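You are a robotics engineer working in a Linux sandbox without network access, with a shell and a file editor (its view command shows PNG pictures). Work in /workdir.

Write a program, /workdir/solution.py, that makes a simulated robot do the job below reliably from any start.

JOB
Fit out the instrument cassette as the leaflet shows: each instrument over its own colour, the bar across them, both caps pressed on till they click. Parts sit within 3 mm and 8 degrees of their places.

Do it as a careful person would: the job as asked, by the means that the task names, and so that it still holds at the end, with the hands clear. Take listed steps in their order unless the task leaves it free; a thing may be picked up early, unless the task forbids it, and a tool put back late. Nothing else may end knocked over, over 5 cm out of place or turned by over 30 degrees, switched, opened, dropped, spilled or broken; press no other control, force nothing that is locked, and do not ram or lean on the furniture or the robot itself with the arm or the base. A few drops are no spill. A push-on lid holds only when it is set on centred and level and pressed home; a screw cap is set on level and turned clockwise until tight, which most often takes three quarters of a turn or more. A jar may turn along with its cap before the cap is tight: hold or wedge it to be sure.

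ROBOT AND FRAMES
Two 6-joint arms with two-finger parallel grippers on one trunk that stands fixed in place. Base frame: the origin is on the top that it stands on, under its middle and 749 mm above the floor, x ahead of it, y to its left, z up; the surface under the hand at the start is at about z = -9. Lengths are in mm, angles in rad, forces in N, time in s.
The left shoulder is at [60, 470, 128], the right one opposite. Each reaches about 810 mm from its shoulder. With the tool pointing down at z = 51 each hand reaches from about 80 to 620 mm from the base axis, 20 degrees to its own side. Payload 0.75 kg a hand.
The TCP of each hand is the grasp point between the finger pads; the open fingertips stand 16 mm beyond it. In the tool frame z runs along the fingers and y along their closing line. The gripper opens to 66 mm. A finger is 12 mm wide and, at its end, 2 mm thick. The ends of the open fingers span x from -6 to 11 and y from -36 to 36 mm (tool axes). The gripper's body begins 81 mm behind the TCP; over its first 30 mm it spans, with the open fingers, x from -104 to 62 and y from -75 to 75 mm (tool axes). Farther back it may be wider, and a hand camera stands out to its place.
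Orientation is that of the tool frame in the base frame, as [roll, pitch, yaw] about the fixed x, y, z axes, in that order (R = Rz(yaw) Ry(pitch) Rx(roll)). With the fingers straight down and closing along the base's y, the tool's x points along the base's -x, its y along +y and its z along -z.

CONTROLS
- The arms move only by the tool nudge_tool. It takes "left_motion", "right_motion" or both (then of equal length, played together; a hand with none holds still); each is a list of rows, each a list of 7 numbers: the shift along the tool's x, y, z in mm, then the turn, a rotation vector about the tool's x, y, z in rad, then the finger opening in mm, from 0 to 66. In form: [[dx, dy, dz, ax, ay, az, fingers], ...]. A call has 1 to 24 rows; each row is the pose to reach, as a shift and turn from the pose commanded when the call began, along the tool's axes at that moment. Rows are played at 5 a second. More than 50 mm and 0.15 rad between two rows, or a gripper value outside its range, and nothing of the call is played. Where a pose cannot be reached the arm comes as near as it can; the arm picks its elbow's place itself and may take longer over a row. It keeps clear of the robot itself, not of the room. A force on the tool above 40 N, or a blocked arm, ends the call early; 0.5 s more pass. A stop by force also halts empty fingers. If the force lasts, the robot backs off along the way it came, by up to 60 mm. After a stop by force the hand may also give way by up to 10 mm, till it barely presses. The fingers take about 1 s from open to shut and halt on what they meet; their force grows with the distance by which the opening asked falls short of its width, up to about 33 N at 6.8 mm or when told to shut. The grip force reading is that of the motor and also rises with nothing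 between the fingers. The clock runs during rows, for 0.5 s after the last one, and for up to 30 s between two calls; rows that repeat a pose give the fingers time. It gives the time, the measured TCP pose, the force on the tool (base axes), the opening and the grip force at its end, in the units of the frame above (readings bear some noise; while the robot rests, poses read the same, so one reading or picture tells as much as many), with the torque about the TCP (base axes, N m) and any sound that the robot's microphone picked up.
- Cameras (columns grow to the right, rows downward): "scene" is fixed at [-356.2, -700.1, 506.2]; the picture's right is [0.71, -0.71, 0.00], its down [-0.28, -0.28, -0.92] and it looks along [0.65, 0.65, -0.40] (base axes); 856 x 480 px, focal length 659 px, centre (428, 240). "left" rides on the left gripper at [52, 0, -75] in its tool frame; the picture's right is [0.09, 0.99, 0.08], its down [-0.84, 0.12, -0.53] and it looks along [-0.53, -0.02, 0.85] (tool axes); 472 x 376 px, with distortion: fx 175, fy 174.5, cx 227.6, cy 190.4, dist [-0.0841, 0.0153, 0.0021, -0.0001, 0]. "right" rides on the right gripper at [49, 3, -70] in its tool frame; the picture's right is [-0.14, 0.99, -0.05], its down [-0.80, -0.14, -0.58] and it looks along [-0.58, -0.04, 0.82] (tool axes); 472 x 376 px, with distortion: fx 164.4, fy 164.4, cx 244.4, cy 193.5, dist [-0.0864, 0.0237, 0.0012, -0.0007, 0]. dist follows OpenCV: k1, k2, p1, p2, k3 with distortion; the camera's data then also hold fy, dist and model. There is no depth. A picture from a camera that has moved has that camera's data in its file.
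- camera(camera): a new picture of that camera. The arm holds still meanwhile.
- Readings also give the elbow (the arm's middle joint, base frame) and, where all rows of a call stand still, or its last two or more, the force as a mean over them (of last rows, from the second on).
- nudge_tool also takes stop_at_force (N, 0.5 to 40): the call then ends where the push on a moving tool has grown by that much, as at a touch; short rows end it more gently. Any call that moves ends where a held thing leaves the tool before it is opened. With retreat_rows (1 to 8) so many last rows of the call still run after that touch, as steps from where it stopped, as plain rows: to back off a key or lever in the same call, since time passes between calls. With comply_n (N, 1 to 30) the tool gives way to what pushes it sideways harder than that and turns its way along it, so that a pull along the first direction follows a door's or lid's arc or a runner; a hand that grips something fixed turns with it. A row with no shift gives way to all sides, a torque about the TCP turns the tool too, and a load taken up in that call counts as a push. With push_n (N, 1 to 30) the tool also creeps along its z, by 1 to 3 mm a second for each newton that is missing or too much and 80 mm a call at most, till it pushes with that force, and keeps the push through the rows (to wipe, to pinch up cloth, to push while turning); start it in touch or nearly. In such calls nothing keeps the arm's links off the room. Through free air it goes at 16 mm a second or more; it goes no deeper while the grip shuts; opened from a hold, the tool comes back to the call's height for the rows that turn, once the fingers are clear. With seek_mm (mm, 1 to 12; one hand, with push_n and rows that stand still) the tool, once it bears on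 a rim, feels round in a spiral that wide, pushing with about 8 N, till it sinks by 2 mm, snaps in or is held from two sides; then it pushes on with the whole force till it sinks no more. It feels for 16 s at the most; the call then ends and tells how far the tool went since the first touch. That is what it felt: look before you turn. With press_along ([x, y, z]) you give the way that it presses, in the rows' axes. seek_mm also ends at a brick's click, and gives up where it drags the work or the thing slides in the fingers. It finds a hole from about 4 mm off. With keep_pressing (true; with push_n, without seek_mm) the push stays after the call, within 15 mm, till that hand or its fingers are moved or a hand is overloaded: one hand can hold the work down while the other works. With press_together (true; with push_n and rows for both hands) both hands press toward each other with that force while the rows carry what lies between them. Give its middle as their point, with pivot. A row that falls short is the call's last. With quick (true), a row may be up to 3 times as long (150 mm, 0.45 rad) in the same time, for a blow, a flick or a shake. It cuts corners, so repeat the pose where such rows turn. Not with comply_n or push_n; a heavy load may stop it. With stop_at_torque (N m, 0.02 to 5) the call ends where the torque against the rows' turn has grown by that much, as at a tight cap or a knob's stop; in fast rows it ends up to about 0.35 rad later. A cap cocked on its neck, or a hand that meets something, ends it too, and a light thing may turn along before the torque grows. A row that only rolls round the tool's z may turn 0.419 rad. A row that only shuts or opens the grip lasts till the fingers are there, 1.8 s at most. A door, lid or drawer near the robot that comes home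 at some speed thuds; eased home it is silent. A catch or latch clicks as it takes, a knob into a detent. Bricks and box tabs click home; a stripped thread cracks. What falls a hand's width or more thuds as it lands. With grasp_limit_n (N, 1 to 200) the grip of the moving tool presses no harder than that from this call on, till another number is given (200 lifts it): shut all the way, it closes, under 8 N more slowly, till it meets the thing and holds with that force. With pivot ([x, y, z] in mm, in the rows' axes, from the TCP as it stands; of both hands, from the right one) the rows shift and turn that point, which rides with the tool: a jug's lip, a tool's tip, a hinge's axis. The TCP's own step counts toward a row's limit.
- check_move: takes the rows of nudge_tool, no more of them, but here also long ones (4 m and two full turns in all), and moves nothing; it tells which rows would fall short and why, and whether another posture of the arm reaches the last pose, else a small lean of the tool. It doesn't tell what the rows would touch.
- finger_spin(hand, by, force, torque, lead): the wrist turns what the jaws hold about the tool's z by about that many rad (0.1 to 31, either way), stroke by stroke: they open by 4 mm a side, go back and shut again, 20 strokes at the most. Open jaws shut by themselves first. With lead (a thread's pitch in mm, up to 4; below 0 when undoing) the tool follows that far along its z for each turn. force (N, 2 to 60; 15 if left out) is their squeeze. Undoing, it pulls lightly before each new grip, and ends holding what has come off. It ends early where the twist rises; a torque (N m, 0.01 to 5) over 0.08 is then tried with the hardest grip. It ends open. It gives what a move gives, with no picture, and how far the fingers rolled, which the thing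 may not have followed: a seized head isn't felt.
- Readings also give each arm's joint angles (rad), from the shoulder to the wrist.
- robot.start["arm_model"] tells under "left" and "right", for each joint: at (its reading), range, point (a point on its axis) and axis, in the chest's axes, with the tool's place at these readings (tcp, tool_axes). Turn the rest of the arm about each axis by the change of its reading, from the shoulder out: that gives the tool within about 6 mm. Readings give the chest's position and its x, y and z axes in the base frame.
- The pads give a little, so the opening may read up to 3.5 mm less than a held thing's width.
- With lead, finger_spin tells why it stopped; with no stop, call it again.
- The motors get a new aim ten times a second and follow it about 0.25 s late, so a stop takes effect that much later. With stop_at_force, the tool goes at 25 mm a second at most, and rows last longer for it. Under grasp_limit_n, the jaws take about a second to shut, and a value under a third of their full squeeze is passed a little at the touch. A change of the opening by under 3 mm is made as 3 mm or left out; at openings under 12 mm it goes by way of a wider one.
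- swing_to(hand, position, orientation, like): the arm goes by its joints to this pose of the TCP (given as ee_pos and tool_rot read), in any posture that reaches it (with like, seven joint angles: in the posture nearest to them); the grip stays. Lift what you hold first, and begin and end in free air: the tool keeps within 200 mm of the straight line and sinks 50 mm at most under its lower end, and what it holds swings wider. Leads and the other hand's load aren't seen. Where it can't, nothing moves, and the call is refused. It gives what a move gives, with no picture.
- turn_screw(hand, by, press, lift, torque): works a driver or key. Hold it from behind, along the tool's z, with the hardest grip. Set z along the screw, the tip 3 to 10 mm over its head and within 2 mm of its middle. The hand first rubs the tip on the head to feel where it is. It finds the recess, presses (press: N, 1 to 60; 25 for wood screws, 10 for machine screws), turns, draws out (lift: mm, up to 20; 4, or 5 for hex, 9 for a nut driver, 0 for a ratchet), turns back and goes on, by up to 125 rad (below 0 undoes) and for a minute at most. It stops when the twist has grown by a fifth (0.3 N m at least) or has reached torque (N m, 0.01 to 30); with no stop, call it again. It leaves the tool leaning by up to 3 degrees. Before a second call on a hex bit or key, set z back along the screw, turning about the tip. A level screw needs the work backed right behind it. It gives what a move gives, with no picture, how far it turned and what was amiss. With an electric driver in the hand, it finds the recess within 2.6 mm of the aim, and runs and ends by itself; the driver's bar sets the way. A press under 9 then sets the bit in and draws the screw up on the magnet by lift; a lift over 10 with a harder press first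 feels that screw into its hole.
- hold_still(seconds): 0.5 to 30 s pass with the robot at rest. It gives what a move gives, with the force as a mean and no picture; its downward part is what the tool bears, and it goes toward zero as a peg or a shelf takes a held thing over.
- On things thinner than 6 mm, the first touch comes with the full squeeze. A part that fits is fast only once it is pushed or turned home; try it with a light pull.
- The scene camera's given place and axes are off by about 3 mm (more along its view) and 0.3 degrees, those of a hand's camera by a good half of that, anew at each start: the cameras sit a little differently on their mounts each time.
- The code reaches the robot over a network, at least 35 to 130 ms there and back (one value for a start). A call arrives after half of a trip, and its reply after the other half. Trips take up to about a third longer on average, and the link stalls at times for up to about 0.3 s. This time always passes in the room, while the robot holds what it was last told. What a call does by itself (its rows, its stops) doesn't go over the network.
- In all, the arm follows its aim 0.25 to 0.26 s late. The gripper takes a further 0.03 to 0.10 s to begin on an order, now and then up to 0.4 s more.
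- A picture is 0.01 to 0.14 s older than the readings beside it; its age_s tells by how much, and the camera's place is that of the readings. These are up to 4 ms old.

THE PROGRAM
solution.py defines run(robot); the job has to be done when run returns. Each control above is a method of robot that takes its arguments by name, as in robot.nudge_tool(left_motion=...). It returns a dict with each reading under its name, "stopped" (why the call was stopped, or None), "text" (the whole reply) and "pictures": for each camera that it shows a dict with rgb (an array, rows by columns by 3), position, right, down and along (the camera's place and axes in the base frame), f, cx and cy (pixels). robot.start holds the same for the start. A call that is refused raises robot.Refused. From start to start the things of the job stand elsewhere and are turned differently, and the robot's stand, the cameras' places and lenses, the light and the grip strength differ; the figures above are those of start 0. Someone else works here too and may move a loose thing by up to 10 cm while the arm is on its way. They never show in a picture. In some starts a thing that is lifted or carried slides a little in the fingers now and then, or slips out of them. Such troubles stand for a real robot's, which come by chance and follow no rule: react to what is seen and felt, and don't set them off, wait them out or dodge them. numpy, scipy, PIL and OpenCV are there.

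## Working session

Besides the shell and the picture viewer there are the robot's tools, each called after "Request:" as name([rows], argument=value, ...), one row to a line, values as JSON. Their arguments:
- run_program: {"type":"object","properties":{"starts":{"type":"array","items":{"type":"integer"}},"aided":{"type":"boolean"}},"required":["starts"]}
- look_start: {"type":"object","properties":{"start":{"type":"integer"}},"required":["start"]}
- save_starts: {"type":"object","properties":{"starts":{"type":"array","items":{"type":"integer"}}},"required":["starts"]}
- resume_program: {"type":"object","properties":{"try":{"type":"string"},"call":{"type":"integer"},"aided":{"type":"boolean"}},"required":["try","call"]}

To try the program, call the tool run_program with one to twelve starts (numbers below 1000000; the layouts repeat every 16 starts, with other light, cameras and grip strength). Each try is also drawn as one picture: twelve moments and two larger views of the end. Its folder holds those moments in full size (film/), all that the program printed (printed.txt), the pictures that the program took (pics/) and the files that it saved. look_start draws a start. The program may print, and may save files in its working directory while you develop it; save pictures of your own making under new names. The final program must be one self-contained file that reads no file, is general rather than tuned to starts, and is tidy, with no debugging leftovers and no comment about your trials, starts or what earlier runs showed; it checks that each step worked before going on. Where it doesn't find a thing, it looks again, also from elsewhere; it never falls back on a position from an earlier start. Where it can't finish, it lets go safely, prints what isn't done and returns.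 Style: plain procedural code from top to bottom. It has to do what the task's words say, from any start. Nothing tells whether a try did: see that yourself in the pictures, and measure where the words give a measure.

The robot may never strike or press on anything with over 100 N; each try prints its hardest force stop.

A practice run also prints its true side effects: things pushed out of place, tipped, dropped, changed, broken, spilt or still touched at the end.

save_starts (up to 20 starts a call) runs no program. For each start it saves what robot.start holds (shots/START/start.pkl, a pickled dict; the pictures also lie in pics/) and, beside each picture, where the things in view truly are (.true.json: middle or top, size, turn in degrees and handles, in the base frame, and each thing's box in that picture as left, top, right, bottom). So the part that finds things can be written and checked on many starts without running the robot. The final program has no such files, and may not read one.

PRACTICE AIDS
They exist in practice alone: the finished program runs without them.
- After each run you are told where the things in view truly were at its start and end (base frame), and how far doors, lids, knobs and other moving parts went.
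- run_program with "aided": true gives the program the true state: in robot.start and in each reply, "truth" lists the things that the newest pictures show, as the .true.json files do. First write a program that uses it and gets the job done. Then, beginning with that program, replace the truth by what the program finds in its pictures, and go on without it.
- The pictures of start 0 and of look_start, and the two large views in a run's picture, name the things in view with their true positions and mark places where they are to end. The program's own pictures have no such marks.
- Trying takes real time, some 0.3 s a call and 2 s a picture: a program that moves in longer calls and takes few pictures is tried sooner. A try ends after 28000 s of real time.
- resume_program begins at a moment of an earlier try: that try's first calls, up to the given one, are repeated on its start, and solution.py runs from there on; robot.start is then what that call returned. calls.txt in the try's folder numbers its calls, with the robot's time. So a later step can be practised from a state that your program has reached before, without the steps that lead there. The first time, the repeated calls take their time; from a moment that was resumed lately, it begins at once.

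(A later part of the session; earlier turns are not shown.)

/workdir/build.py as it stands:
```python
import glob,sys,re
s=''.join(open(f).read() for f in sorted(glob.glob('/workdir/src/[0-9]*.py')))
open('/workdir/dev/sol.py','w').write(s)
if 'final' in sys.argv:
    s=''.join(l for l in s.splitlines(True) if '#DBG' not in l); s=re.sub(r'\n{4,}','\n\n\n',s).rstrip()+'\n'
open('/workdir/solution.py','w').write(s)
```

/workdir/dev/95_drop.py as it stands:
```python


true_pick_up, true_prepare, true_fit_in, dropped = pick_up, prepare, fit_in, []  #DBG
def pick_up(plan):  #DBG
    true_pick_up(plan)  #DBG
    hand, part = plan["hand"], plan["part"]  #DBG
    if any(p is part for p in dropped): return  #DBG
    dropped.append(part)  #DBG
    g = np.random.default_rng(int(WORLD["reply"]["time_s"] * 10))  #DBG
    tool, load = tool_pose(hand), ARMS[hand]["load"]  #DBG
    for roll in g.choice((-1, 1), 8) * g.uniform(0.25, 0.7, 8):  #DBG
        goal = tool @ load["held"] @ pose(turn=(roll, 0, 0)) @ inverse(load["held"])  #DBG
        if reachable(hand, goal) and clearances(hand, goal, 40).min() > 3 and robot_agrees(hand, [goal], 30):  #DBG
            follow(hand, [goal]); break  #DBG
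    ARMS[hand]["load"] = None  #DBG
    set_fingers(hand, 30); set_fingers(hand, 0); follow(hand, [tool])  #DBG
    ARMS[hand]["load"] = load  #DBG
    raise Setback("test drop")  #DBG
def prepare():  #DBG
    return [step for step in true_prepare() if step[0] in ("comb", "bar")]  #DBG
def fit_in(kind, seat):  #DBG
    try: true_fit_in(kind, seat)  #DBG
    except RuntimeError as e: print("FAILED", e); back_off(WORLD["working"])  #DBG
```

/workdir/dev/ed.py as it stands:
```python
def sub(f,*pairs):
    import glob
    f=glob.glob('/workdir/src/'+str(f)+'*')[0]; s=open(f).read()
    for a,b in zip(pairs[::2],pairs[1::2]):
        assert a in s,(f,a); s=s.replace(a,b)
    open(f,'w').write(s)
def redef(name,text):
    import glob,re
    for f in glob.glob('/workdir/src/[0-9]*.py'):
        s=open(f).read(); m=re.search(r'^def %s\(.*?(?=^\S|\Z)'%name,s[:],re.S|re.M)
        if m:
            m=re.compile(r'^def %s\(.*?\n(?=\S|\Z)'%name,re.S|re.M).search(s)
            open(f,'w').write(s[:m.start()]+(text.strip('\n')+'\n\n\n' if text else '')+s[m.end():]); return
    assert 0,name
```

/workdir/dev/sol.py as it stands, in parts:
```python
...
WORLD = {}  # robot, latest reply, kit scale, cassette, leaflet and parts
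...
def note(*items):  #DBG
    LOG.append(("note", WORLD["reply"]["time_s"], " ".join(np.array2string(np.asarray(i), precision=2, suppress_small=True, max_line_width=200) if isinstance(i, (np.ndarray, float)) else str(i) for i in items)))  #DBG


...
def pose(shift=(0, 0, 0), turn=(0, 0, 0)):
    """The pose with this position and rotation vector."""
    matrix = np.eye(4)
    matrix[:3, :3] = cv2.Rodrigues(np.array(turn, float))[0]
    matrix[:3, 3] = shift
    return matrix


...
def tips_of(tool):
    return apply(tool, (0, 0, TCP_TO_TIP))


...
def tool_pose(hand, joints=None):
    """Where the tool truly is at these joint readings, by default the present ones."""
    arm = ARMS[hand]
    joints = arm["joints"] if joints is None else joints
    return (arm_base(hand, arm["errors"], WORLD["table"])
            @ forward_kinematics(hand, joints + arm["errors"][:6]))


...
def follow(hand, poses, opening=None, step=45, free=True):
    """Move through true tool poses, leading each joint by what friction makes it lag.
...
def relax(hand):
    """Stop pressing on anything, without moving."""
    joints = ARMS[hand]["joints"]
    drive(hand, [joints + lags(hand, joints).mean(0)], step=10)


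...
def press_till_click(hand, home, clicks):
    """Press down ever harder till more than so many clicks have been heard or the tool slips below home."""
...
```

```bash
cd /workdir && cat > /tmp/e.py <<'EOF'
import sys
sys.path.insert(0,'/workdir/dev')
from ed import *
redef('press_till_click', '''def press_till_click(hand, home, clicks):
    """Press down ever harder till more than so many clicks have been heard or the tool slips below home.

    The soft arm creeps sideways as it presses; the aim leans against that.
    """
    start, aim = tool_pose(hand), np.zeros(2)
    with contextlib.suppress(Setback):
        for depth in range(6, 49, 3):
            tool, force = tool_pose(hand), WORLD["reply"][hand + "_force"][2]
            if WORLD["clicks"] > clicks or home[2, 3] - tool[2, 3] > 4 or force > 36:
                break
            aim -= np.clip(0.7 * (tips_of(tool) - tips_of(start))[:2], -1, 1)
            follow(hand, [pose((*aim, -depth)) @ start], step=4, free=False)
            note("press", depth, tips_of(tool_pose(hand)) - tips_of(start), np.array(WORLD["reply"][hand + "_force"]), aim)  #DBG
    relax(hand)
''')
EOF
python3 /tmp/e.py; cat > src/95_test.py <<'EOF'


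true_prepare = prepare  #DBG
def prepare():  #DBG
    return [step for step in true_prepare() if step[0] in ("cap", "bar")]  #DBG
EOF
cp src/95_test.py dev/95_caps.py; python3 build.py
```

```text
(no output)
```

Request:
run_program(starts=[109,75,51,61,122])

```text
start 109: the program ran to its end; ended at 276 s after 188 calls; force stops 0; side effects: none; picture: runs/049_start109/film.png
truly, at the start (base frame, mm): instrument comb middle [349.0, -184.0, 4.0], turned -15.0 degrees; instrument comb middle [353.0, -432.0, 4.0], turned -18.0 degrees; red mirror middle [341.0, 346.0, 13.0], turned -125.0 degrees; orange probe middle [431.0, 478.0, 13.0], turned -124.0 degrees; yellow explorer middle [296.0, 280.0, 13.0], turned -124.0 degrees; green scaler middle [386.0, 412.0, 13.0], turned -124.0 degrees; blue plugger middle [318.0, 313.0, 13.0], turned -124.0 degrees; purple burnisher middle [408.0, 445.0, 13.0], turned -124.0 degrees; black excavator middle [363.0, 379.0, 13.0], turned -124.0 degrees; bur holder middle [567.0, -333.0, 14.0], turned -18.0 degrees; pellet dispenser middle [222.0, -69.0, 11.0], turned 11.0 degrees; hold-down bar middle [399.0, -287.0, 0.0], turned -33.0 degrees; bar cap middle [230.0, 91.0, 2.0], turned 115.0 degrees; bar cap middle [552.0, 241.0, 2.0], turned 65.0 degrees; instrument cassette middle [403.0, 17.0, 17.0], turned -99.0 degrees; instrument rest middle [363.0, 379.0, 6.0], turned -124.0 degrees
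truly, at the end (base frame, mm): instrument comb middle [349.0, -184.0, 4.0], turned -15.0 degrees; instrument comb middle [353.0, -432.0, 4.0], turned -18.0 degrees; red mirror middle [341.0, 346.0, 13.0], turned -125.0 degrees; orange probe middle [431.0, 478.0, 13.0], turned -124.0 degrees; green scaler middle [386.0, 412.0, 13.0], turned -124.0 degrees; purple burnisher middle [408.0, 445.0, 13.0], turned -124.0 degrees; black excavator middle [363.0, 379.0, 13.0], turned -124.0 degrees; bur holder middle [567.0, -333.0, 14.0], turned -18.0 degrees; pellet dispenser middle [222.0, -69.0, 11.0], turned 11.0 degrees; hold-down bar middle [408.0, 42.0, 26.0], turned -99.0 degrees; bar cap middle [423.0, 143.0, 40.0], turned 127.0 degrees; bar cap middle [392.0, -60.0, 40.0], turned 35.0 degrees; instrument rest middle [363.0, 379.0, 6.0], turned -124.0 degrees; model molar middle [299.0, -506.0, 23.0], turned -97.0 degrees; model premolar middle [249.0, -500.0, 24.0], turned -97.0 degrees; model molar middle [349.0, -512.0, 23.0], turned -97.0 degrees
The cassette is fitted out.

start 75: the program ran to its end; ended at 270 s after 185 calls; force stops 0; side effects: none; picture: runs/049_start75/film.png
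truly, at the start (base frame, mm): instrument comb middle [295.0, -126.0, 2.0], turned -25.0 degrees; instrument comb middle [374.0, -303.0, 2.0], turned 30.0 degrees; red mirror middle [355.0, 403.0, 11.0], turned -51.0 degrees; orange probe middle [251.0, 529.0, 11.0], turned -51.0 degrees; yellow explorer middle [406.0, 339.0, 11.0], turned -51.0 degrees; green scaler middle [380.0, 370.0, 11.0], turned -51.0 degrees; blue plugger middle [277.0, 498.0, 11.0], turned -51.0 degrees; purple burnisher middle [303.0, 467.0, 11.0], turned -51.0 degrees; black excavator middle [329.0, 434.0, 11.0], turned -51.0 degrees; dappen pot middle [203.0, 109.0, 8.0], turned -57.0 degrees; bur holder middle [622.0, -221.0, 12.0], turned -26.0 degrees; pellet dispenser middle [253.0, -327.0, 8.0], turned 45.0 degrees; hold-down bar middle [296.0, -191.0, -2.0], turned -7.0 degrees; bar cap middle [567.0, 286.0, 0.0], turned -1.0 degrees; bar cap middle [554.0, 511.0, 0.0], turned 177.0 degrees; instrument cassette middle [382.0, 72.0, 15.0], turned -92.0 degrees
truly, at the end (base frame, mm): instrument comb middle [324.0, -119.0, 2.0], turned -26.0 degrees; instrument comb middle [374.0, -303.0, 2.0], turned 30.0 degrees; red mirror middle [355.0, 403.0, 11.0], turned -51.0 degrees; orange probe middle [251.0, 529.0, 11.0], turned -51.0 degrees; yellow explorer middle [406.0, 339.0, 11.0], turned -51.0 degrees; green scaler middle [380.0, 370.0, 11.0], turned -51.0 degrees; blue plugger middle [277.0, 498.0, 11.0], turned -51.0 degrees; purple burnisher middle [303.0, 467.0, 11.0], turned -51.0 degrees; black excavator middle [329.0, 434.0, 11.0], turned -51.0 degrees; dappen pot middle [203.0, 109.0, 8.0], turned -57.0 degrees; bur holder middle [622.0, -221.0, 12.0], turned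 -26.0 degrees; pellet dispenser middle [253.0, -327.0, 8.0], turned 45.0 degrees; hold-down bar middle [384.0, 98.0, 24.0], turned 88.0 degrees; bar cap middle [381.0, -8.0, 38.0], turned -22.0 degrees; bar cap middle [388.0, 202.0, 38.0], turned 133.0 degrees; model premolar middle [290.0, -463.0, 20.0], turned -92.0 degrees
The cassette is fitted out.

start 51: the program ran to its end; ended at 291 s after 190 calls; force stops 0; side effects: none; picture: runs/049_start51/film.png
truly, at the start (base frame, mm): instrument comb middle [351.0, -366.0, 9.0], turned -177.0 degrees; instrument comb middle [175.0, -315.0, 9.0], turned 2.0 degrees; red mirror middle [318.0, 378.0, 17.0], turned -112.0 degrees; orange probe middle [350.0, 540.0, 18.0], turned -109.0 degrees; yellow explorer middle [270.0, 309.0, 18.0], turned 71.0 degrees; green scaler middle [309.0, 424.0, 18.0], turned -109.0 degrees; blue plugger middle [336.0, 502.0, 18.0], turned -109.0 degrees; purple burnisher middle [322.0, 464.0, 18.0], turned -109.0 degrees; black excavator middle [282.0, 347.0, 18.0], turned -109.0 degrees; dappen pot middle [176.0, -133.0, 15.0], turned 163.0 degrees; bur holder middle [165.0, -204.0, 19.0], turned 17.0 degrees; pellet dispenser middle [393.0, -183.0, 15.0], turned 41.0 degrees; hold-down bar middle [390.0, -278.0, 4.0], turned -11.0 degrees; bar cap middle [497.0, 35.0, 6.0], turned -37.0 degrees; bar cap middle [225.0, 218.0, 6.0], turned -88.0 degrees; instrument cassette middle [358.0, 60.0, 22.0], turned -92.0 degrees
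truly, at the end (base frame, mm): instrument comb middle [351.0, -366.0, 9.0], turned -177.0 degrees; instrument comb middle [175.0, -315.0, 9.0], turned 2.0 degrees; red mirror middle [318.0, 378.0, 17.0], turned -112.0 degrees; orange probe middle [350.0, 540.0, 18.0], turned -109.0 degrees; yellow explorer middle [270.0, 309.0, 18.0], turned 71.0 degrees; green scaler middle [309.0, 424.0, 18.0], turned -109.0 degrees; blue plugger middle [336.0, 502.0, 18.0], turned -109.0 degrees; purple burnisher middle [322.0, 464.0, 18.0], turned -109.0 degrees; black excavator middle [282.0, 347.0, 18.0], turned -109.0 degrees; dappen pot middle [176.0, -133.0, 15.0], turned 163.0 degrees; bur holder middle [165.0, -204.0, 19.0], turned 17.0 degrees; pellet dispenser middle [393.0, -183.0, 15.0], turned 41.0 degrees; hold-down bar middle [359.0, 86.0, 30.0], turned -92.0 degrees; bar cap middle [356.0, -19.0, 45.0], turned -134.0 degrees; bar cap middle [362.0, 191.0, 45.0], turned 24.0 degrees; instrument rest middle [309.0, 424.0, 11.0], turned -109.0 degrees
The cassette is fitted out.

start 61: the program ran to its end; ended at 310 s after 207 calls; force stops 0; side effects: none; picture: runs/049_start61/film.png
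truly, at the start (base frame, mm): instrument comb middle [349.0, -184.0, 4.0], turned -15.0 degrees; instrument comb middle [353.0, -432.0, 4.0], turned -18.0 degrees; red mirror middle [341.0, 346.0, 13.0], turned -125.0 degrees; orange probe middle [431.0, 478.0, 13.0], turned -124.0 degrees; yellow explorer middle [296.0, 280.0, 13.0], turned -124.0 degrees; green scaler middle [386.0, 412.0, 13.0], turned -124.0 degrees; blue plugger middle [318.0, 313.0, 13.0], turned -124.0 degrees; purple burnisher middle [409.0, 445.0, 13.0], turned -124.0 degrees; black excavator middle [363.0, 379.0, 13.0], turned -124.0 degrees; bur holder middle [567.0, -333.0, 14.0], turned -18.0 degrees; pellet dispenser middle [222.0, -69.0, 11.0], turned 11.0 degrees; hold-down bar middle [399.0, -287.0, 0.0], turned -33.0 degrees; bar cap middle [230.0, 91.0, 2.0], turned 115.0 degrees; bar cap middle [552.0, 241.0, 2.0], turned 65.0 degrees; instrument cassette middle [403.0, 17.0, 17.0], turned -99.0 degrees; instrument rest middle [363.0, 379.0, 6.0], turned -124.0 degrees
truly, at the end (base frame, mm): instrument comb middle [349.0, -184.0, 4.0], turned -15.0 degrees; instrument comb middle [353.0, -432.0, 4.0], turned -18.0 degrees; red mirror middle [341.0, 346.0, 13.0], turned -125.0 degrees; yellow explorer middle [296.0, 280.0, 13.0], turned -124.0 degrees; blue plugger middle [318.0, 313.0, 13.0], turned -124.0 degrees; bur holder middle [567.0, -333.0, 14.0], turned -18.0 degrees; pellet dispenser middle [222.0, -69.0, 11.0], turned 11.0 degrees; hold-down bar middle [409.0, 41.0, 26.0], turned -99.0 degrees; bar cap middle [424.0, 142.0, 40.0], turned 32.0 degrees; bar cap middle [393.0, -61.0, 40.0], turned -54.0 degrees; instrument rest middle [363.0, 379.0, 6.0],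 turned -124.0 degrees; model molar middle [299.0, -506.0, 23.0], turned -97.0 degrees; model premolar middle [249.0, -500.0, 24.0], turned -97.0 degrees; model molar middle [349.0, -512.0, 23.0], turned -97.0 degrees; model molar middle [399.0, -519.0, 23.0], turned -97.0 degrees; tooth stand middle [320.0, -536.0, 9.0], turned -97.0 degrees
The cassette is fitted out.

start 122: the program ran to its end; ended at 294 s after 205 calls; force stops 0; side effects: none; picture: runs/049_start122/film.png
truly, at the start (base frame, mm): instrument comb middle [158.0, 33.0, 5.0], turned -100.0 degrees; instrument comb middle [428.0, -380.0, 5.0], turned -89.0 degrees; red mirror middle [272.0, 324.0, 14.0], turned -118.0 degrees; orange probe middle [253.0, 289.0, 14.0], turned -118.0 degrees; yellow explorer middle [234.0, 253.0, 14.0], turned 62.0 degrees; green scaler middle [347.0, 466.0, 14.0], turned -118.0 degrees; blue plugger middle [310.0, 396.0, 14.0], turned -118.0 degrees; purple burnisher middle [329.0, 431.0, 14.0], turned -118.0 degrees; black excavator middle [291.0, 360.0, 14.0], turned -118.0 degrees; dappen pot middle [505.0, -292.0, 12.0], turned -149.0 degrees; bur holder middle [43.0, -128.0, 15.0], turned 42.0 degrees; pellet dispenser middle [224.0, -365.0, 12.0], turned 105.0 degrees; hold-down bar middle [206.0, -238.0, 1.0], turned -3.0 degrees; bar cap middle [201.0, 502.0, 3.0], turned 55.0 degrees; bar cap middle [394.0, 248.0, 3.0], turned -178.0 degrees; instrument cassette middle [354.0, 31.0, 19.0], turned -94.0 degrees
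truly, at the end (base frame, mm): instrument comb middle [158.0, 33.0, 5.0], turned -100.0 degrees; instrument comb middle [428.0, -380.0, 5.0], turned -89.0 degrees; red mirror middle [272.0, 324.0, 14.0], turned -118.0 degrees; orange probe middle [253.0, 289.0, 14.0], turned -118.0 degrees; yellow explorer middle [234.0, 253.0, 14.0], turned 62.0 degrees; green scaler middle [347.0, 466.0, 14.0], turned -118.0 degrees; blue plugger middle [310.0, 396.0, 14.0], turned -118.0 degrees; purple burnisher middle [329.0, 431.0, 14.0], turned -118.0 degrees; black excavator middle [291.0, 360.0, 14.0], turned -118.0 degrees; dappen pot middle [505.0, -292.0, 12.0], turned -149.0 degrees; bur holder middle [43.0, -128.0, 15.0], turned 42.0 degrees; pellet dispenser middle [224.0, -365.0, 12.0], turned 105.0 degrees; hold-down bar middle [357.0, 55.0, 27.0], turned -94.0 degrees; bar cap middle [350.0, -48.0, 41.0], turned 178.0 degrees; bar cap middle [363.0, 159.0, 41.0], turned 86.0 degrees; instrument rest middle [291.0, 360.0, 7.0], turned -118.0 degrees
The cassette is fitted out.
```

```bash
cd /workdir && for f in runs/049*/notes.txt; do echo $f; grep "press\|heard\|check\|SETB" $f | cut -c1-120; done
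```

```text
runs/049_start109/notes.txt
197 check 43 [  0.84   0.88   3.35 -31.64  27.23  -9.  ] 0.61
223 heard snap
223 press 6 [-0.08 -0.14 -1.1 ] [ 4.9 -4.6 16. ] [0. 0.]
250 press 6 [ 0.24 -0.43 -0.08] [ 4.8 -5.3 12.9] [0. 0.]
251 press 9 [ 0.41 -1.55 -0.83] [ 8.7 -7.1 13.9] [-0.16  0.3 ]
253 press 12 [ 0.34 -2.49 -2.05] [ 10.9 -12.2  16.3] [-0.45  1.3 ]
256 press 15 [ 0.36 -2.56 -2.11] [ 3.1 -2.8 13.9] [-0.69  2.3 ]
258 press 18 [ 0.44 -2.53 -2.14] [ 10.2 -12.7  16.7] [-0.94  3.3 ]
261 press 21 [ 0.46 -2.51 -2.13] [-0.3 -2.1 13.7] [-1.25  4.3 ]
264 heard snap
264 press 24 [ 0.09 -2.11 -2.98] [-1.   0.  13.6] [-1.57  5.3 ]
runs/049_start122/notes.txt
196 check 43 [  0.27   0.64   2.8  -21.32  21.26  -3.27] 0.69
222 press 6 [ 0.45 -0.21 -0.15] [-1.2  1.1 14.8] [0. 0.]
224 press 9 [ 0.32 -0.59 -2.28] [ 0.5 -1.4 16.6] [-0.32  0.15]
225 press 12 [ 0.35 -0.81 -2.72] [-1.2 -0.4 18.4] [-0.54  0.56]
227 press 15 [ 0.39 -1.21 -4.95] [-9.1  6.1 17.6] [-0.79  1.13]
236 check 50 [ 0.6  -0.33  0.13  7.32 -2.09  0.  ] 0.77
242 press 6 [ 0.9   0.19 -0.25] [ 1.8 -0.7 15.3] [0. 0.]
244 heard snap
244 press 9 [ 0.71 -0.25 -1.23] [ 2.5 -0.5 21.7] [-0.63 -0.14]
271 press 6 [ 0.55 -0.5  -0.2 ] [ 0.7  2.3 10.6] [0. 0.]
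272 press 9 [ 1.17 -1.38 -0.19] [ 2.4 -1.9 14.7] [-0.39  0.35]
274 press 12 [ 0.97 -2.94 -3.8 ] [ 6.4 -9.  13.4] [-1.21  1.31]
275 press 15 [ 0.83 -3.02 -3.99] [ 5.9 -7.2 12.8] [-1.89  2.31]
277 press 18 [ 0.79 -2.93 -3.94] [  9.6 -12.8  15.6] [-2.47  3.31]
278 press 21 [ 0.78 -2.54 -3.92] [ 10.1 -15.5  17. ] [-3.03  4.31]
281 heard snap
281 press 24 [ 0.97 -2.78 -4.88] [ 2.  -3.3 14.8] [-3.57  5.31]
runs/049_start51/notes.txt
203 check 43 [  0.53   0.17   1.95 -46.43   7.9   -4.93] 0.73
236 heard snap
236 press 6 [-0.1   0.14 -0.97] [ 2.3 -1.3 18.3] [0. 0.]
276 press 6 [ 0.89 -0.84 -0.56] [ 4.4 -3.9 14.1] [0. 0.]
277 press 9 [ 0.75 -1.02 -1.38] [ 5.8 -5.1 17.5] [-0.63  0.59]
278 press 12 [ 0.67 -0.92 -1.42] [ 6.9 -6.6 17.5] [-1.15  1.3 ]
279 heard snap
279 press 15 [ 0.66 -0.88 -1.82] [ 5.4 -4.5 17.9] [-1.62  1.94]
runs/049_start61/notes.txt
193 check 43 [ 0.01 -0.1   1.3   3.18 13.64 -2.32] 0.81
228 press 6 [-0.01 -0.43 -0.18] [ 3.8 -4.4 19.5] [0. 0.]
230 press 9 [ 0.02 -0.77 -0.68] [ 1.9 -4.2 20.5] [0.01 0.3 ]
232 press 12 [ 0.2  -1.02 -2.12] [ 2.4 -4.6 21.1] [-0.01  0.84]
234 press 15 [ 0.28 -1.32 -4.29] [-9.4  6.1 15.2] [-0.15  1.56]
236 press 18 [ 0.28 -1.37 -4.42] [-2.9 -0.5 19.2] [-0.34  2.48]
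239 press 21 [ 0.48 -1.41 -5.58] [ 0.6 -3.7 22.8] [-0.53  3.44]
249 check 50 [ -0.37   0.12   0.38  -3.49 -23.36  -0.  ] 0.89
255 press 6 [ 1.07 -0.45 -1.19] [ 6.5 -6.1 16.5] [0. 0.]
256 press 9 [ 1.14 -0.38 -1.36] [ 6.7 -5.1 19.8] [-0.75  0.31]
256 press 12 [ 1.04 -0.36 -1.35] [ 5.8 -4.1 21. ] [-1.55  0.58]
259 heard snap
259 press 15 [ 0.9  -0.17 -1.44] [ 1.3  1.3 22.1] [-2.28  0.83]
295 press 6 [ 0.29 -0.15 -0.09] [-2.7  6.2  9.3] [0. 0.]
296 press 9 [ 0.91 -1.48 -0.16] [ 9.3 -7.  17.2] [-0.2  0.1]
299 heard snap
299 press 12 [ 0.95 -1.62 -1.1 ] [ 9.8 -7.1 17.1] [-0.84  1.1 ]
runs/049_start75/notes.txt
192 check 43 [ -0.48  -0.45   2.98   3.3  -20.09   0.87] 0.81
221 press 6 [-0.01 -0.25 -0.22] [ 1.6 -0.7 18. ] [0. 0.]
223 press 9 [ 0.06 -0.29 -0.41] [ 2.1 -2.  21.3] [0.01 0.17]
225 heard snap
225 press 12 [ 0.16 -0.61 -1.51] [-2.5 -1.1 22.4] [-0.03  0.38]
254 press 6 [ 0.12 -0.46  0.11] [ 1.7 -0.2 11.9] [0. 0.]
255 press 9 [ 0.9  -1.45  0.07] [ 4.1 -0.3 14.5] [-0.08  0.32]
256 press 12 [ 0.93 -1.69 -0.1 ] [ 6.4 -3.4 16.8] [-0.71  1.32]
258 heard snap
258 press 15 [ 0.69 -1.73 -1.27] [ 2.9 -1.9 17. ] [-1.36  2.32]
```

```bash
cd /workdir && cp dev/95_drop.py src/95_test.py && python3 build.py
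```

```text
(no output)
```

Request:
run_program(starts=[84,86,100,101,97,93])

```text
start 84: the program ran to its end; ended at 642 s after 390 calls; force stops 0; side effects: none; picture: runs/050_start84/film.png
truly, at the start (base frame, mm): instrument comb middle [472.0, 12.0, 9.0], turned 89.0 degrees; instrument comb middle [133.0, -9.0, 9.0], turned 93.0 degrees; red mirror middle [278.0, 406.0, 18.0], turned -109.0 degrees; orange probe middle [252.0, 329.0, 18.0], turned -109.0 degrees; yellow explorer middle [239.0, 290.0, 18.0], turned 71.0 degrees; green scaler middle [292.0, 444.0, 18.0], turned -109.0 degrees; blue plugger middle [319.0, 520.0, 18.0], turned -109.0 degrees; purple burnisher middle [266.0, 366.0, 18.0], turned -109.0 degrees; black excavator middle [305.0, 482.0, 18.0], turned -109.0 degrees; dappen pot middle [297.0, -167.0, 15.0], turned 92.0 degrees; bur holder middle [524.0, -360.0, 19.0], turned 105.0 degrees; pellet dispenser middle [353.0, -372.0, 15.0], turned -91.0 degrees; hold-down bar middle [362.0, -236.0, 5.0], turned 29.0 degrees; bar cap middle [521.0, 540.0, 6.0], turned 24.0 degrees; bar cap middle [402.0, 309.0, 6.0], turned 106.0 degrees; instrument cassette middle [350.0, 64.0, 22.0], turned -89.0 degrees
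truly, at the end (base frame, mm): instrument comb middle [317.0, 89.0, 13.0], turned -89.0 degrees; instrument comb middle [383.0, 91.0, 13.0], turned -89.0 degrees; red mirror middle [278.0, 406.0, 18.0], turned -109.0 degrees; orange probe middle [252.0, 329.0, 18.0], turned -109.0 degrees; yellow explorer middle [239.0, 290.0, 18.0], turned 71.0 degrees; green scaler middle [292.0, 444.0, 18.0], turned -109.0 degrees; blue plugger middle [319.0, 520.0, 18.0], turned -109.0 degrees; purple burnisher middle [266.0, 366.0, 18.0], turned -109.0 degrees; black excavator middle [305.0, 482.0, 18.0], turned -109.0 degrees; dappen pot middle [297.0, -167.0, 15.0], turned 92.0 degrees; bur holder middle [524.0, -360.0, 19.0], turned 105.0 degrees; pellet dispenser middle [353.0, -372.0, 15.0], turned -91.0 degrees; hold-down bar middle [350.0, 91.0, 30.0], turned -89.0 degrees; bar cap middle [521.0, 540.0, 6.0], turned 24.0 degrees; bar cap middle [402.0, 309.0, 6.0], turned 106.0 degrees; model molar middle [329.0, -472.0, 30.0], turned -89.0 degrees
192 Trying again: test drop
464 Trying again: test drop
563 Trying again: test drop
The cassette is fitted out.

start 86: the program ran to its end; ended at 624 s after 400 calls; force stops 0; side effects: none; picture: runs/050_start86/film.png
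truly, at the start (base frame, mm): instrument comb middle [507.0, -302.0, 9.0], turned 148.0 degrees; instrument comb middle [188.0, -258.0, 9.0], turned -28.0 degrees; red mirror middle [356.0, 332.0, 17.0], turned -98.0 degrees; orange probe middle [372.0, 449.0, 17.0], turned -98.0 degrees; yellow explorer middle [344.0, 255.0, 17.0], turned 82.0 degrees; green scaler middle [367.0, 409.0, 17.0], turned 82.0 degrees; blue plugger middle [377.0, 487.0, 17.0], turned -98.0 degrees; purple burnisher middle [361.0, 371.0, 17.0], turned -98.0 degrees; black excavator middle [350.0, 294.0, 17.0], turned -98.0 degrees; dappen pot middle [140.0, -66.0, 15.0], turned 102.0 degrees; bur holder middle [158.0, 10.0, 18.0], turned -82.0 degrees; pellet dispenser middle [403.0, -168.0, 15.0], turned -82.0 degrees; hold-down bar middle [390.0, -217.0, 5.0], turned 13.0 degrees; bar cap middle [488.0, 446.0, 6.0], turned 149.0 degrees; bar cap middle [455.0, 262.0, 6.0], turned 103.0 degrees; instrument rest middle [361.0, 371.0, 11.0], turned -98.0 degrees
truly, at the end (base frame, mm): instrument comb middle [319.0, 98.0, 12.0], turned 88.0 degrees; instrument comb middle [382.0, 97.0, 12.0], turned -92.0 degrees; red mirror middle [356.0, 332.0, 17.0], turned -98.0 degrees; orange probe middle [372.0, 449.0, 17.0], turned -98.0 degrees; yellow explorer middle [344.0, 255.0, 17.0], turned 82.0 degrees; green scaler middle [367.0, 409.0, 17.0], turned 82.0 degrees; blue plugger middle [377.0, 487.0, 17.0], turned -98.0 degrees; purple burnisher middle [361.0, 371.0, 17.0], turned -98.0 degrees; black excavator middle [350.0, 294.0, 17.0], turned -98.0 degrees; dappen pot middle [140.0, -66.0, 15.0], turned 102.0 degrees; bur holder middle [158.0, 10.0, 18.0], turned -82.0 degrees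; pellet dispenser middle [403.0, -168.0, 15.0], turned -82.0 degrees; hold-down bar middle [350.0, 98.0, 29.0], turned -92.0 degrees; bar cap middle [488.0, 446.0, 6.0], turned 149.0 degrees; bar cap middle [455.0, 262.0, 6.0], turned 103.0 degrees; model molar middle [309.0, -466.0, 27.0], turned -92.0 degrees
178 Trying again: test drop
270 Trying again: test drop
495 Trying again: test drop
The cassette is fitted out.

start 100: the program ran to its end; ended at 1208 s after 674 calls; force stops 0; side effects: none; picture: runs/050_start100/film.png
truly, at the start (base frame, mm): instrument comb middle [472.0, 12.0, 9.0], turned 89.0 degrees; instrument comb middle [133.0, -9.0, 9.0], turned 93.0 degrees; red mirror middle [278.0, 406.0, 18.0], turned -109.0 degrees; orange probe middle [252.0, 329.0, 18.0], turned -109.0 degrees; yellow explorer middle [239.0, 290.0, 18.0], turned 71.0 degrees; green scaler middle [292.0, 444.0, 18.0], turned -109.0 degrees; blue plugger middle [319.0, 520.0, 18.0], turned -109.0 degrees; purple burnisher middle [266.0, 366.0, 18.0], turned -109.0 degrees; black excavator middle [305.0, 482.0, 18.0], turned -109.0 degrees; dappen pot middle [297.0, -167.0, 15.0], turned 92.0 degrees; bur holder middle [524.0, -360.0, 19.0], turned 105.0 degrees; pellet dispenser middle [353.0, -372.0, 15.0], turned -91.0 degrees; hold-down bar middle [362.0, -236.0, 5.0], turned 29.0 degrees; bar cap middle [521.0, 540.0, 6.0], turned 24.0 degrees; bar cap middle [402.0, 309.0, 6.0], turned 106.0 degrees; instrument cassette middle [350.0, 64.0, 22.0], turned -89.0 degrees
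truly, at the end (base frame, mm): instrument comb middle [317.0, 90.0, 13.0], turned 90.0 degrees; instrument comb middle [383.0, 91.0, 13.0], turned -89.0 degrees; red mirror middle [278.0, 406.0, 18.0], turned -109.0 degrees; orange probe middle [252.0, 329.0, 18.0], turned -109.0 degrees; yellow explorer middle [239.0, 290.0, 18.0], turned 71.0 degrees; green scaler middle [292.0, 444.0, 18.0], turned -109.0 degrees; blue plugger middle [319.0, 520.0, 18.0], turned -109.0 degrees; purple burnisher middle [266.0, 366.0, 18.0], turned -109.0 degrees; black excavator middle [305.0, 482.0, 18.0], turned -109.0 degrees; dappen pot middle [297.0, -167.0, 15.0], turned 92.0 degrees; bur holder middle [524.0, -360.0, 19.0], turned 105.0 degrees; pellet dispenser middle [353.0, -372.0, 15.0], turned -91.0 degrees; hold-down bar middle [350.0, 91.0, 30.0], turned -89.0 degrees; bar cap middle [521.0, 540.0, 6.0], turned 24.0 degrees; model molar middle [329.0, -472.0, 30.0], turned -89.0 degrees; model premolar middle [274.0, -473.0, 31.0], turned -89.0 degrees
192 Trying again: test drop
566 Trying again: test drop
968 Trying again: the left arm stopped: stopped in row 6 (left hand): the held thing left the tool; the commanded pose is now the measured one
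1080 Trying again: the bar is not where it was
1131 Trying again: test drop
The cassette is fitted out.

start 101: the program ran to its end; ended at 709 s after 484 calls; force stops 0; side effects: none; picture: runs/050_start101/film.png
truly, at the start (base frame, mm): instrument comb middle [299.0, -118.0, 2.0], turned -8.0 degrees; instrument comb middle [144.0, -6.0, 2.0], turned 83.0 degrees; red mirror middle [458.0, 403.0, 11.0], turned -113.0 degrees; orange probe middle [504.0, 511.0, 11.0], turned -113.0 degrees; yellow explorer middle [415.0, 295.0, 11.0], turned 67.0 degrees; green scaler middle [489.0, 475.0, 11.0], turned -113.0 degrees; blue plugger middle [474.0, 440.0, 11.0], turned -113.0 degrees; purple burnisher middle [445.0, 367.0, 11.0], turned -113.0 degrees; black excavator middle [429.0, 331.0, 11.0], turned -113.0 degrees; dappen pot middle [604.0, -153.0, 8.0], turned 92.0 degrees; bur holder middle [112.0, -262.0, 12.0], turned 121.0 degrees; pellet dispenser middle [281.0, -292.0, 8.0], turned -63.0 degrees; hold-down bar middle [319.0, -206.0, -2.0], turned -22.0 degrees; bar cap middle [264.0, 286.0, 0.0], turned -76.0 degrees; bar cap middle [156.0, 349.0, 0.0], turned -77.0 degrees; instrument rest middle [459.0, 403.0, 4.0], turned -113.0 degrees
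truly, at the end (base frame, mm): instrument comb middle [402.0, 117.0, 6.0], turned 89.0 degrees; instrument comb middle [338.0, 119.0, 6.0], turned -91.0 degrees; red mirror middle [458.0, 403.0, 11.0], turned -113.0 degrees; orange probe middle [504.0, 511.0, 11.0], turned -113.0 degrees; yellow explorer middle [415.0, 295.0, 11.0], turned 67.0 degrees; green scaler middle [489.0, 475.0, 11.0], turned -113.0 degrees; blue plugger middle [474.0, 440.0, 11.0], turned -113.0 degrees; purple burnisher middle [445.0, 367.0, 11.0], turned -113.0 degrees; black excavator middle [429.0, 331.0, 11.0], turned -113.0 degrees; dappen pot middle [604.0, -153.0, 8.0], turned 92.0 degrees; bur holder middle [112.0, -262.0, 12.0], turned 121.0 degrees; pellet dispenser middle [281.0, -292.0, 8.0], turned -63.0 degrees; hold-down bar middle [370.0, 117.0, 23.0], turned -92.0 degrees; bar cap middle [264.0, 286.0, 0.0], turned -76.0 degrees; bar cap middle [156.0, 349.0, 0.0], turned -77.0 degrees; model molar middle [340.0, -421.0, 23.0], turned -95.0 degrees
184 Trying again: test drop
353 Trying again: test drop
461 Trying again: test drop
530 Trying again: the bar does not sit right
629 Trying again: the bar does not go into its place
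The cassette is fitted out.

start 97: the program ran to its end; ended at 2587 s after 1396 calls; force stops 0; side effects: none; picture: runs/050_start97/film.png
truly, at the start (base frame, mm): instrument comb middle [97.0, 139.0, 1.0], turned 24.0 degrees; instrument comb middle [210.0, -183.0, 1.0], turned 34.0 degrees; red mirror middle [276.0, 499.0, 10.0], turned -89.0 degrees; orange probe middle [276.0, 540.0, 10.0], turned -89.0 degrees; yellow explorer middle [283.0, 292.0, 10.0], turned 91.0 degrees; green scaler middle [281.0, 332.0, 10.0], turned -89.0 degrees; blue plugger middle [279.0, 416.0, 10.0], turned -89.0 degrees; purple burnisher middle [281.0, 375.0, 10.0], turned -89.0 degrees; black excavator middle [278.0, 458.0, 10.0], turned -89.0 degrees; dappen pot middle [146.0, -39.0, 7.0], turned 90.0 degrees; bur holder middle [69.0, -224.0, 11.0], turned -45.0 degrees; pellet dispenser middle [304.0, -250.0, 7.0], turned -59.0 degrees; hold-down bar middle [210.0, -107.0, -4.0], turned 12.0 degrees; bar cap middle [385.0, 607.0, -2.0], turned 96.0 degrees; bar cap middle [142.0, 579.0, -2.0], turned 1.0 degrees; model premolar middle [395.0, -491.0, 20.0], turned -84.0 degrees
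truly, at the end (base frame, mm): instrument comb middle [337.0, 128.0, 5.0], turned -84.0 degrees; instrument comb middle [269.0, 120.0, 5.0], turned -84.0 degrees; red mirror middle [276.0, 499.0, 10.0], turned -89.0 degrees; orange probe middle [276.0, 540.0, 10.0], turned -89.0 degrees; yellow explorer middle [283.0, 292.0, 10.0], turned 91.0 degrees; green scaler middle [281.0, 332.0, 10.0], turned -89.0 degrees; blue plugger middle [279.0, 416.0, 10.0], turned -89.0 degrees; purple burnisher middle [281.0, 375.0, 10.0], turned -89.0 degrees; black excavator middle [278.0, 458.0, 10.0], turned -89.0 degrees; dappen pot middle [146.0, -39.0, 7.0], turned 90.0 degrees; bur holder middle [69.0, -224.0, 11.0], turned -45.0 degrees; pellet dispenser middle [304.0, -250.0, 7.0], turned -59.0 degrees; hold-down bar middle [303.0, 125.0, 23.0], turned 96.0 degrees; bar cap middle [385.0, 607.0, -2.0], turned 96.0 degrees; model molar middle [340.0, -442.0, 19.0], turned -84.0 degrees; model premolar middle [290.0, -448.0, 20.0], turned -84.0 degrees
191 Trying again: test drop
300 Trying again: test drop
351 Trying again: the fingers missed the comb
517 Trying again: test drop
933 Trying again: the fingers missed the bar
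1446 Trying again: the fingers did not get round the bar
1517 Trying again: the fingers did not get round the bar
2075 Trying again: the fingers did not get round the bar
The cassette is fitted out.

start 93: the program ran to its end; ended at 680 s after 441 calls; force stops 0; side effects: none; picture: runs/050_start93/film.png
truly, at the start (base frame, mm): instrument comb middle [349.0, -184.0, 4.0], turned -15.0 degrees; instrument comb middle [353.0, -432.0, 4.0], turned -18.0 degrees; red mirror middle [341.0, 346.0, 13.0], turned -125.0 degrees; orange probe middle [431.0, 478.0, 13.0], turned -124.0 degrees; yellow explorer middle [296.0, 280.0, 13.0], turned -124.0 degrees; green scaler middle [386.0, 412.0, 13.0], turned -124.0 degrees; blue plugger middle [318.0, 313.0, 13.0], turned -124.0 degrees; purple burnisher middle [409.0, 445.0, 13.0], turned -124.0 degrees; black excavator middle [363.0, 379.0, 13.0], turned -124.0 degrees; dappen pot middle [108.0, -341.0, 11.0], turned -108.0 degrees; bur holder middle [567.0, -333.0, 14.0], turned -18.0 degrees; pellet dispenser middle [222.0, -69.0, 11.0], turned 11.0 degrees; hold-down bar middle [399.0, -287.0, 0.0], turned -33.0 degrees; bar cap middle [230.0, 91.0, 2.0], turned 115.0 degrees; bar cap middle [552.0, 241.0, 2.0], turned 65.0 degrees; instrument cassette middle [403.0, 17.0, 17.0], turned -99.0 degrees
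truly, at the end (base frame, mm): instrument comb middle [376.0, 50.0, 8.0], turned -99.0 degrees; instrument comb middle [439.0, 39.0, 8.0], turned -99.0 degrees; red mirror middle [341.0, 346.0, 13.0], turned -125.0 degrees; orange probe middle [431.0, 478.0, 13.0], turned -124.0 degrees; yellow explorer middle [296.0, 280.0, 13.0], turned -124.0 degrees; green scaler middle [386.0, 412.0, 13.0], turned -124.0 degrees; blue plugger middle [318.0, 313.0, 13.0], turned -124.0 degrees; purple burnisher middle [409.0, 445.0, 13.0], turned -124.0 degrees; black excavator middle [363.0, 379.0, 13.0], turned -124.0 degrees; dappen pot middle [108.0, -341.0, 11.0], turned -108.0 degrees; bur holder middle [567.0, -333.0, 14.0], turned -18.0 degrees; pellet dispenser middle [222.0, -69.0, 11.0], turned 11.0 degrees; hold-down bar middle [408.0, 44.0, 26.0], turned -99.0 degrees; bar cap middle [230.0, 91.0, 2.0], turned 115.0 degrees; bar cap middle [552.0, 241.0, 2.0], turned 65.0 degrees; instrument rest middle [363.0, 379.0, 6.0], turned -124.0 degrees
188 Trying again: test drop
292 Trying again: test drop
470 Trying again: test drop
610 Trying again: the bar does not sit right
The cassette is fitted out.
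```

```bash
cd /workdir && rm src/95_test.py && cp -r src dev/src_050 && python3 build.py final && python3 dev/lint.py; wc solution.py; grep -n "DBG\|note(\|LOG\|pickle\|open(\|truth" solution.py; sed -n '/^# -* camera/,/^# -* obstacles/p' solution.py
```

```text
unused top ['run']
no doc []
1865 lines 93710 chars
 1864 12438 93710 solution.py
```

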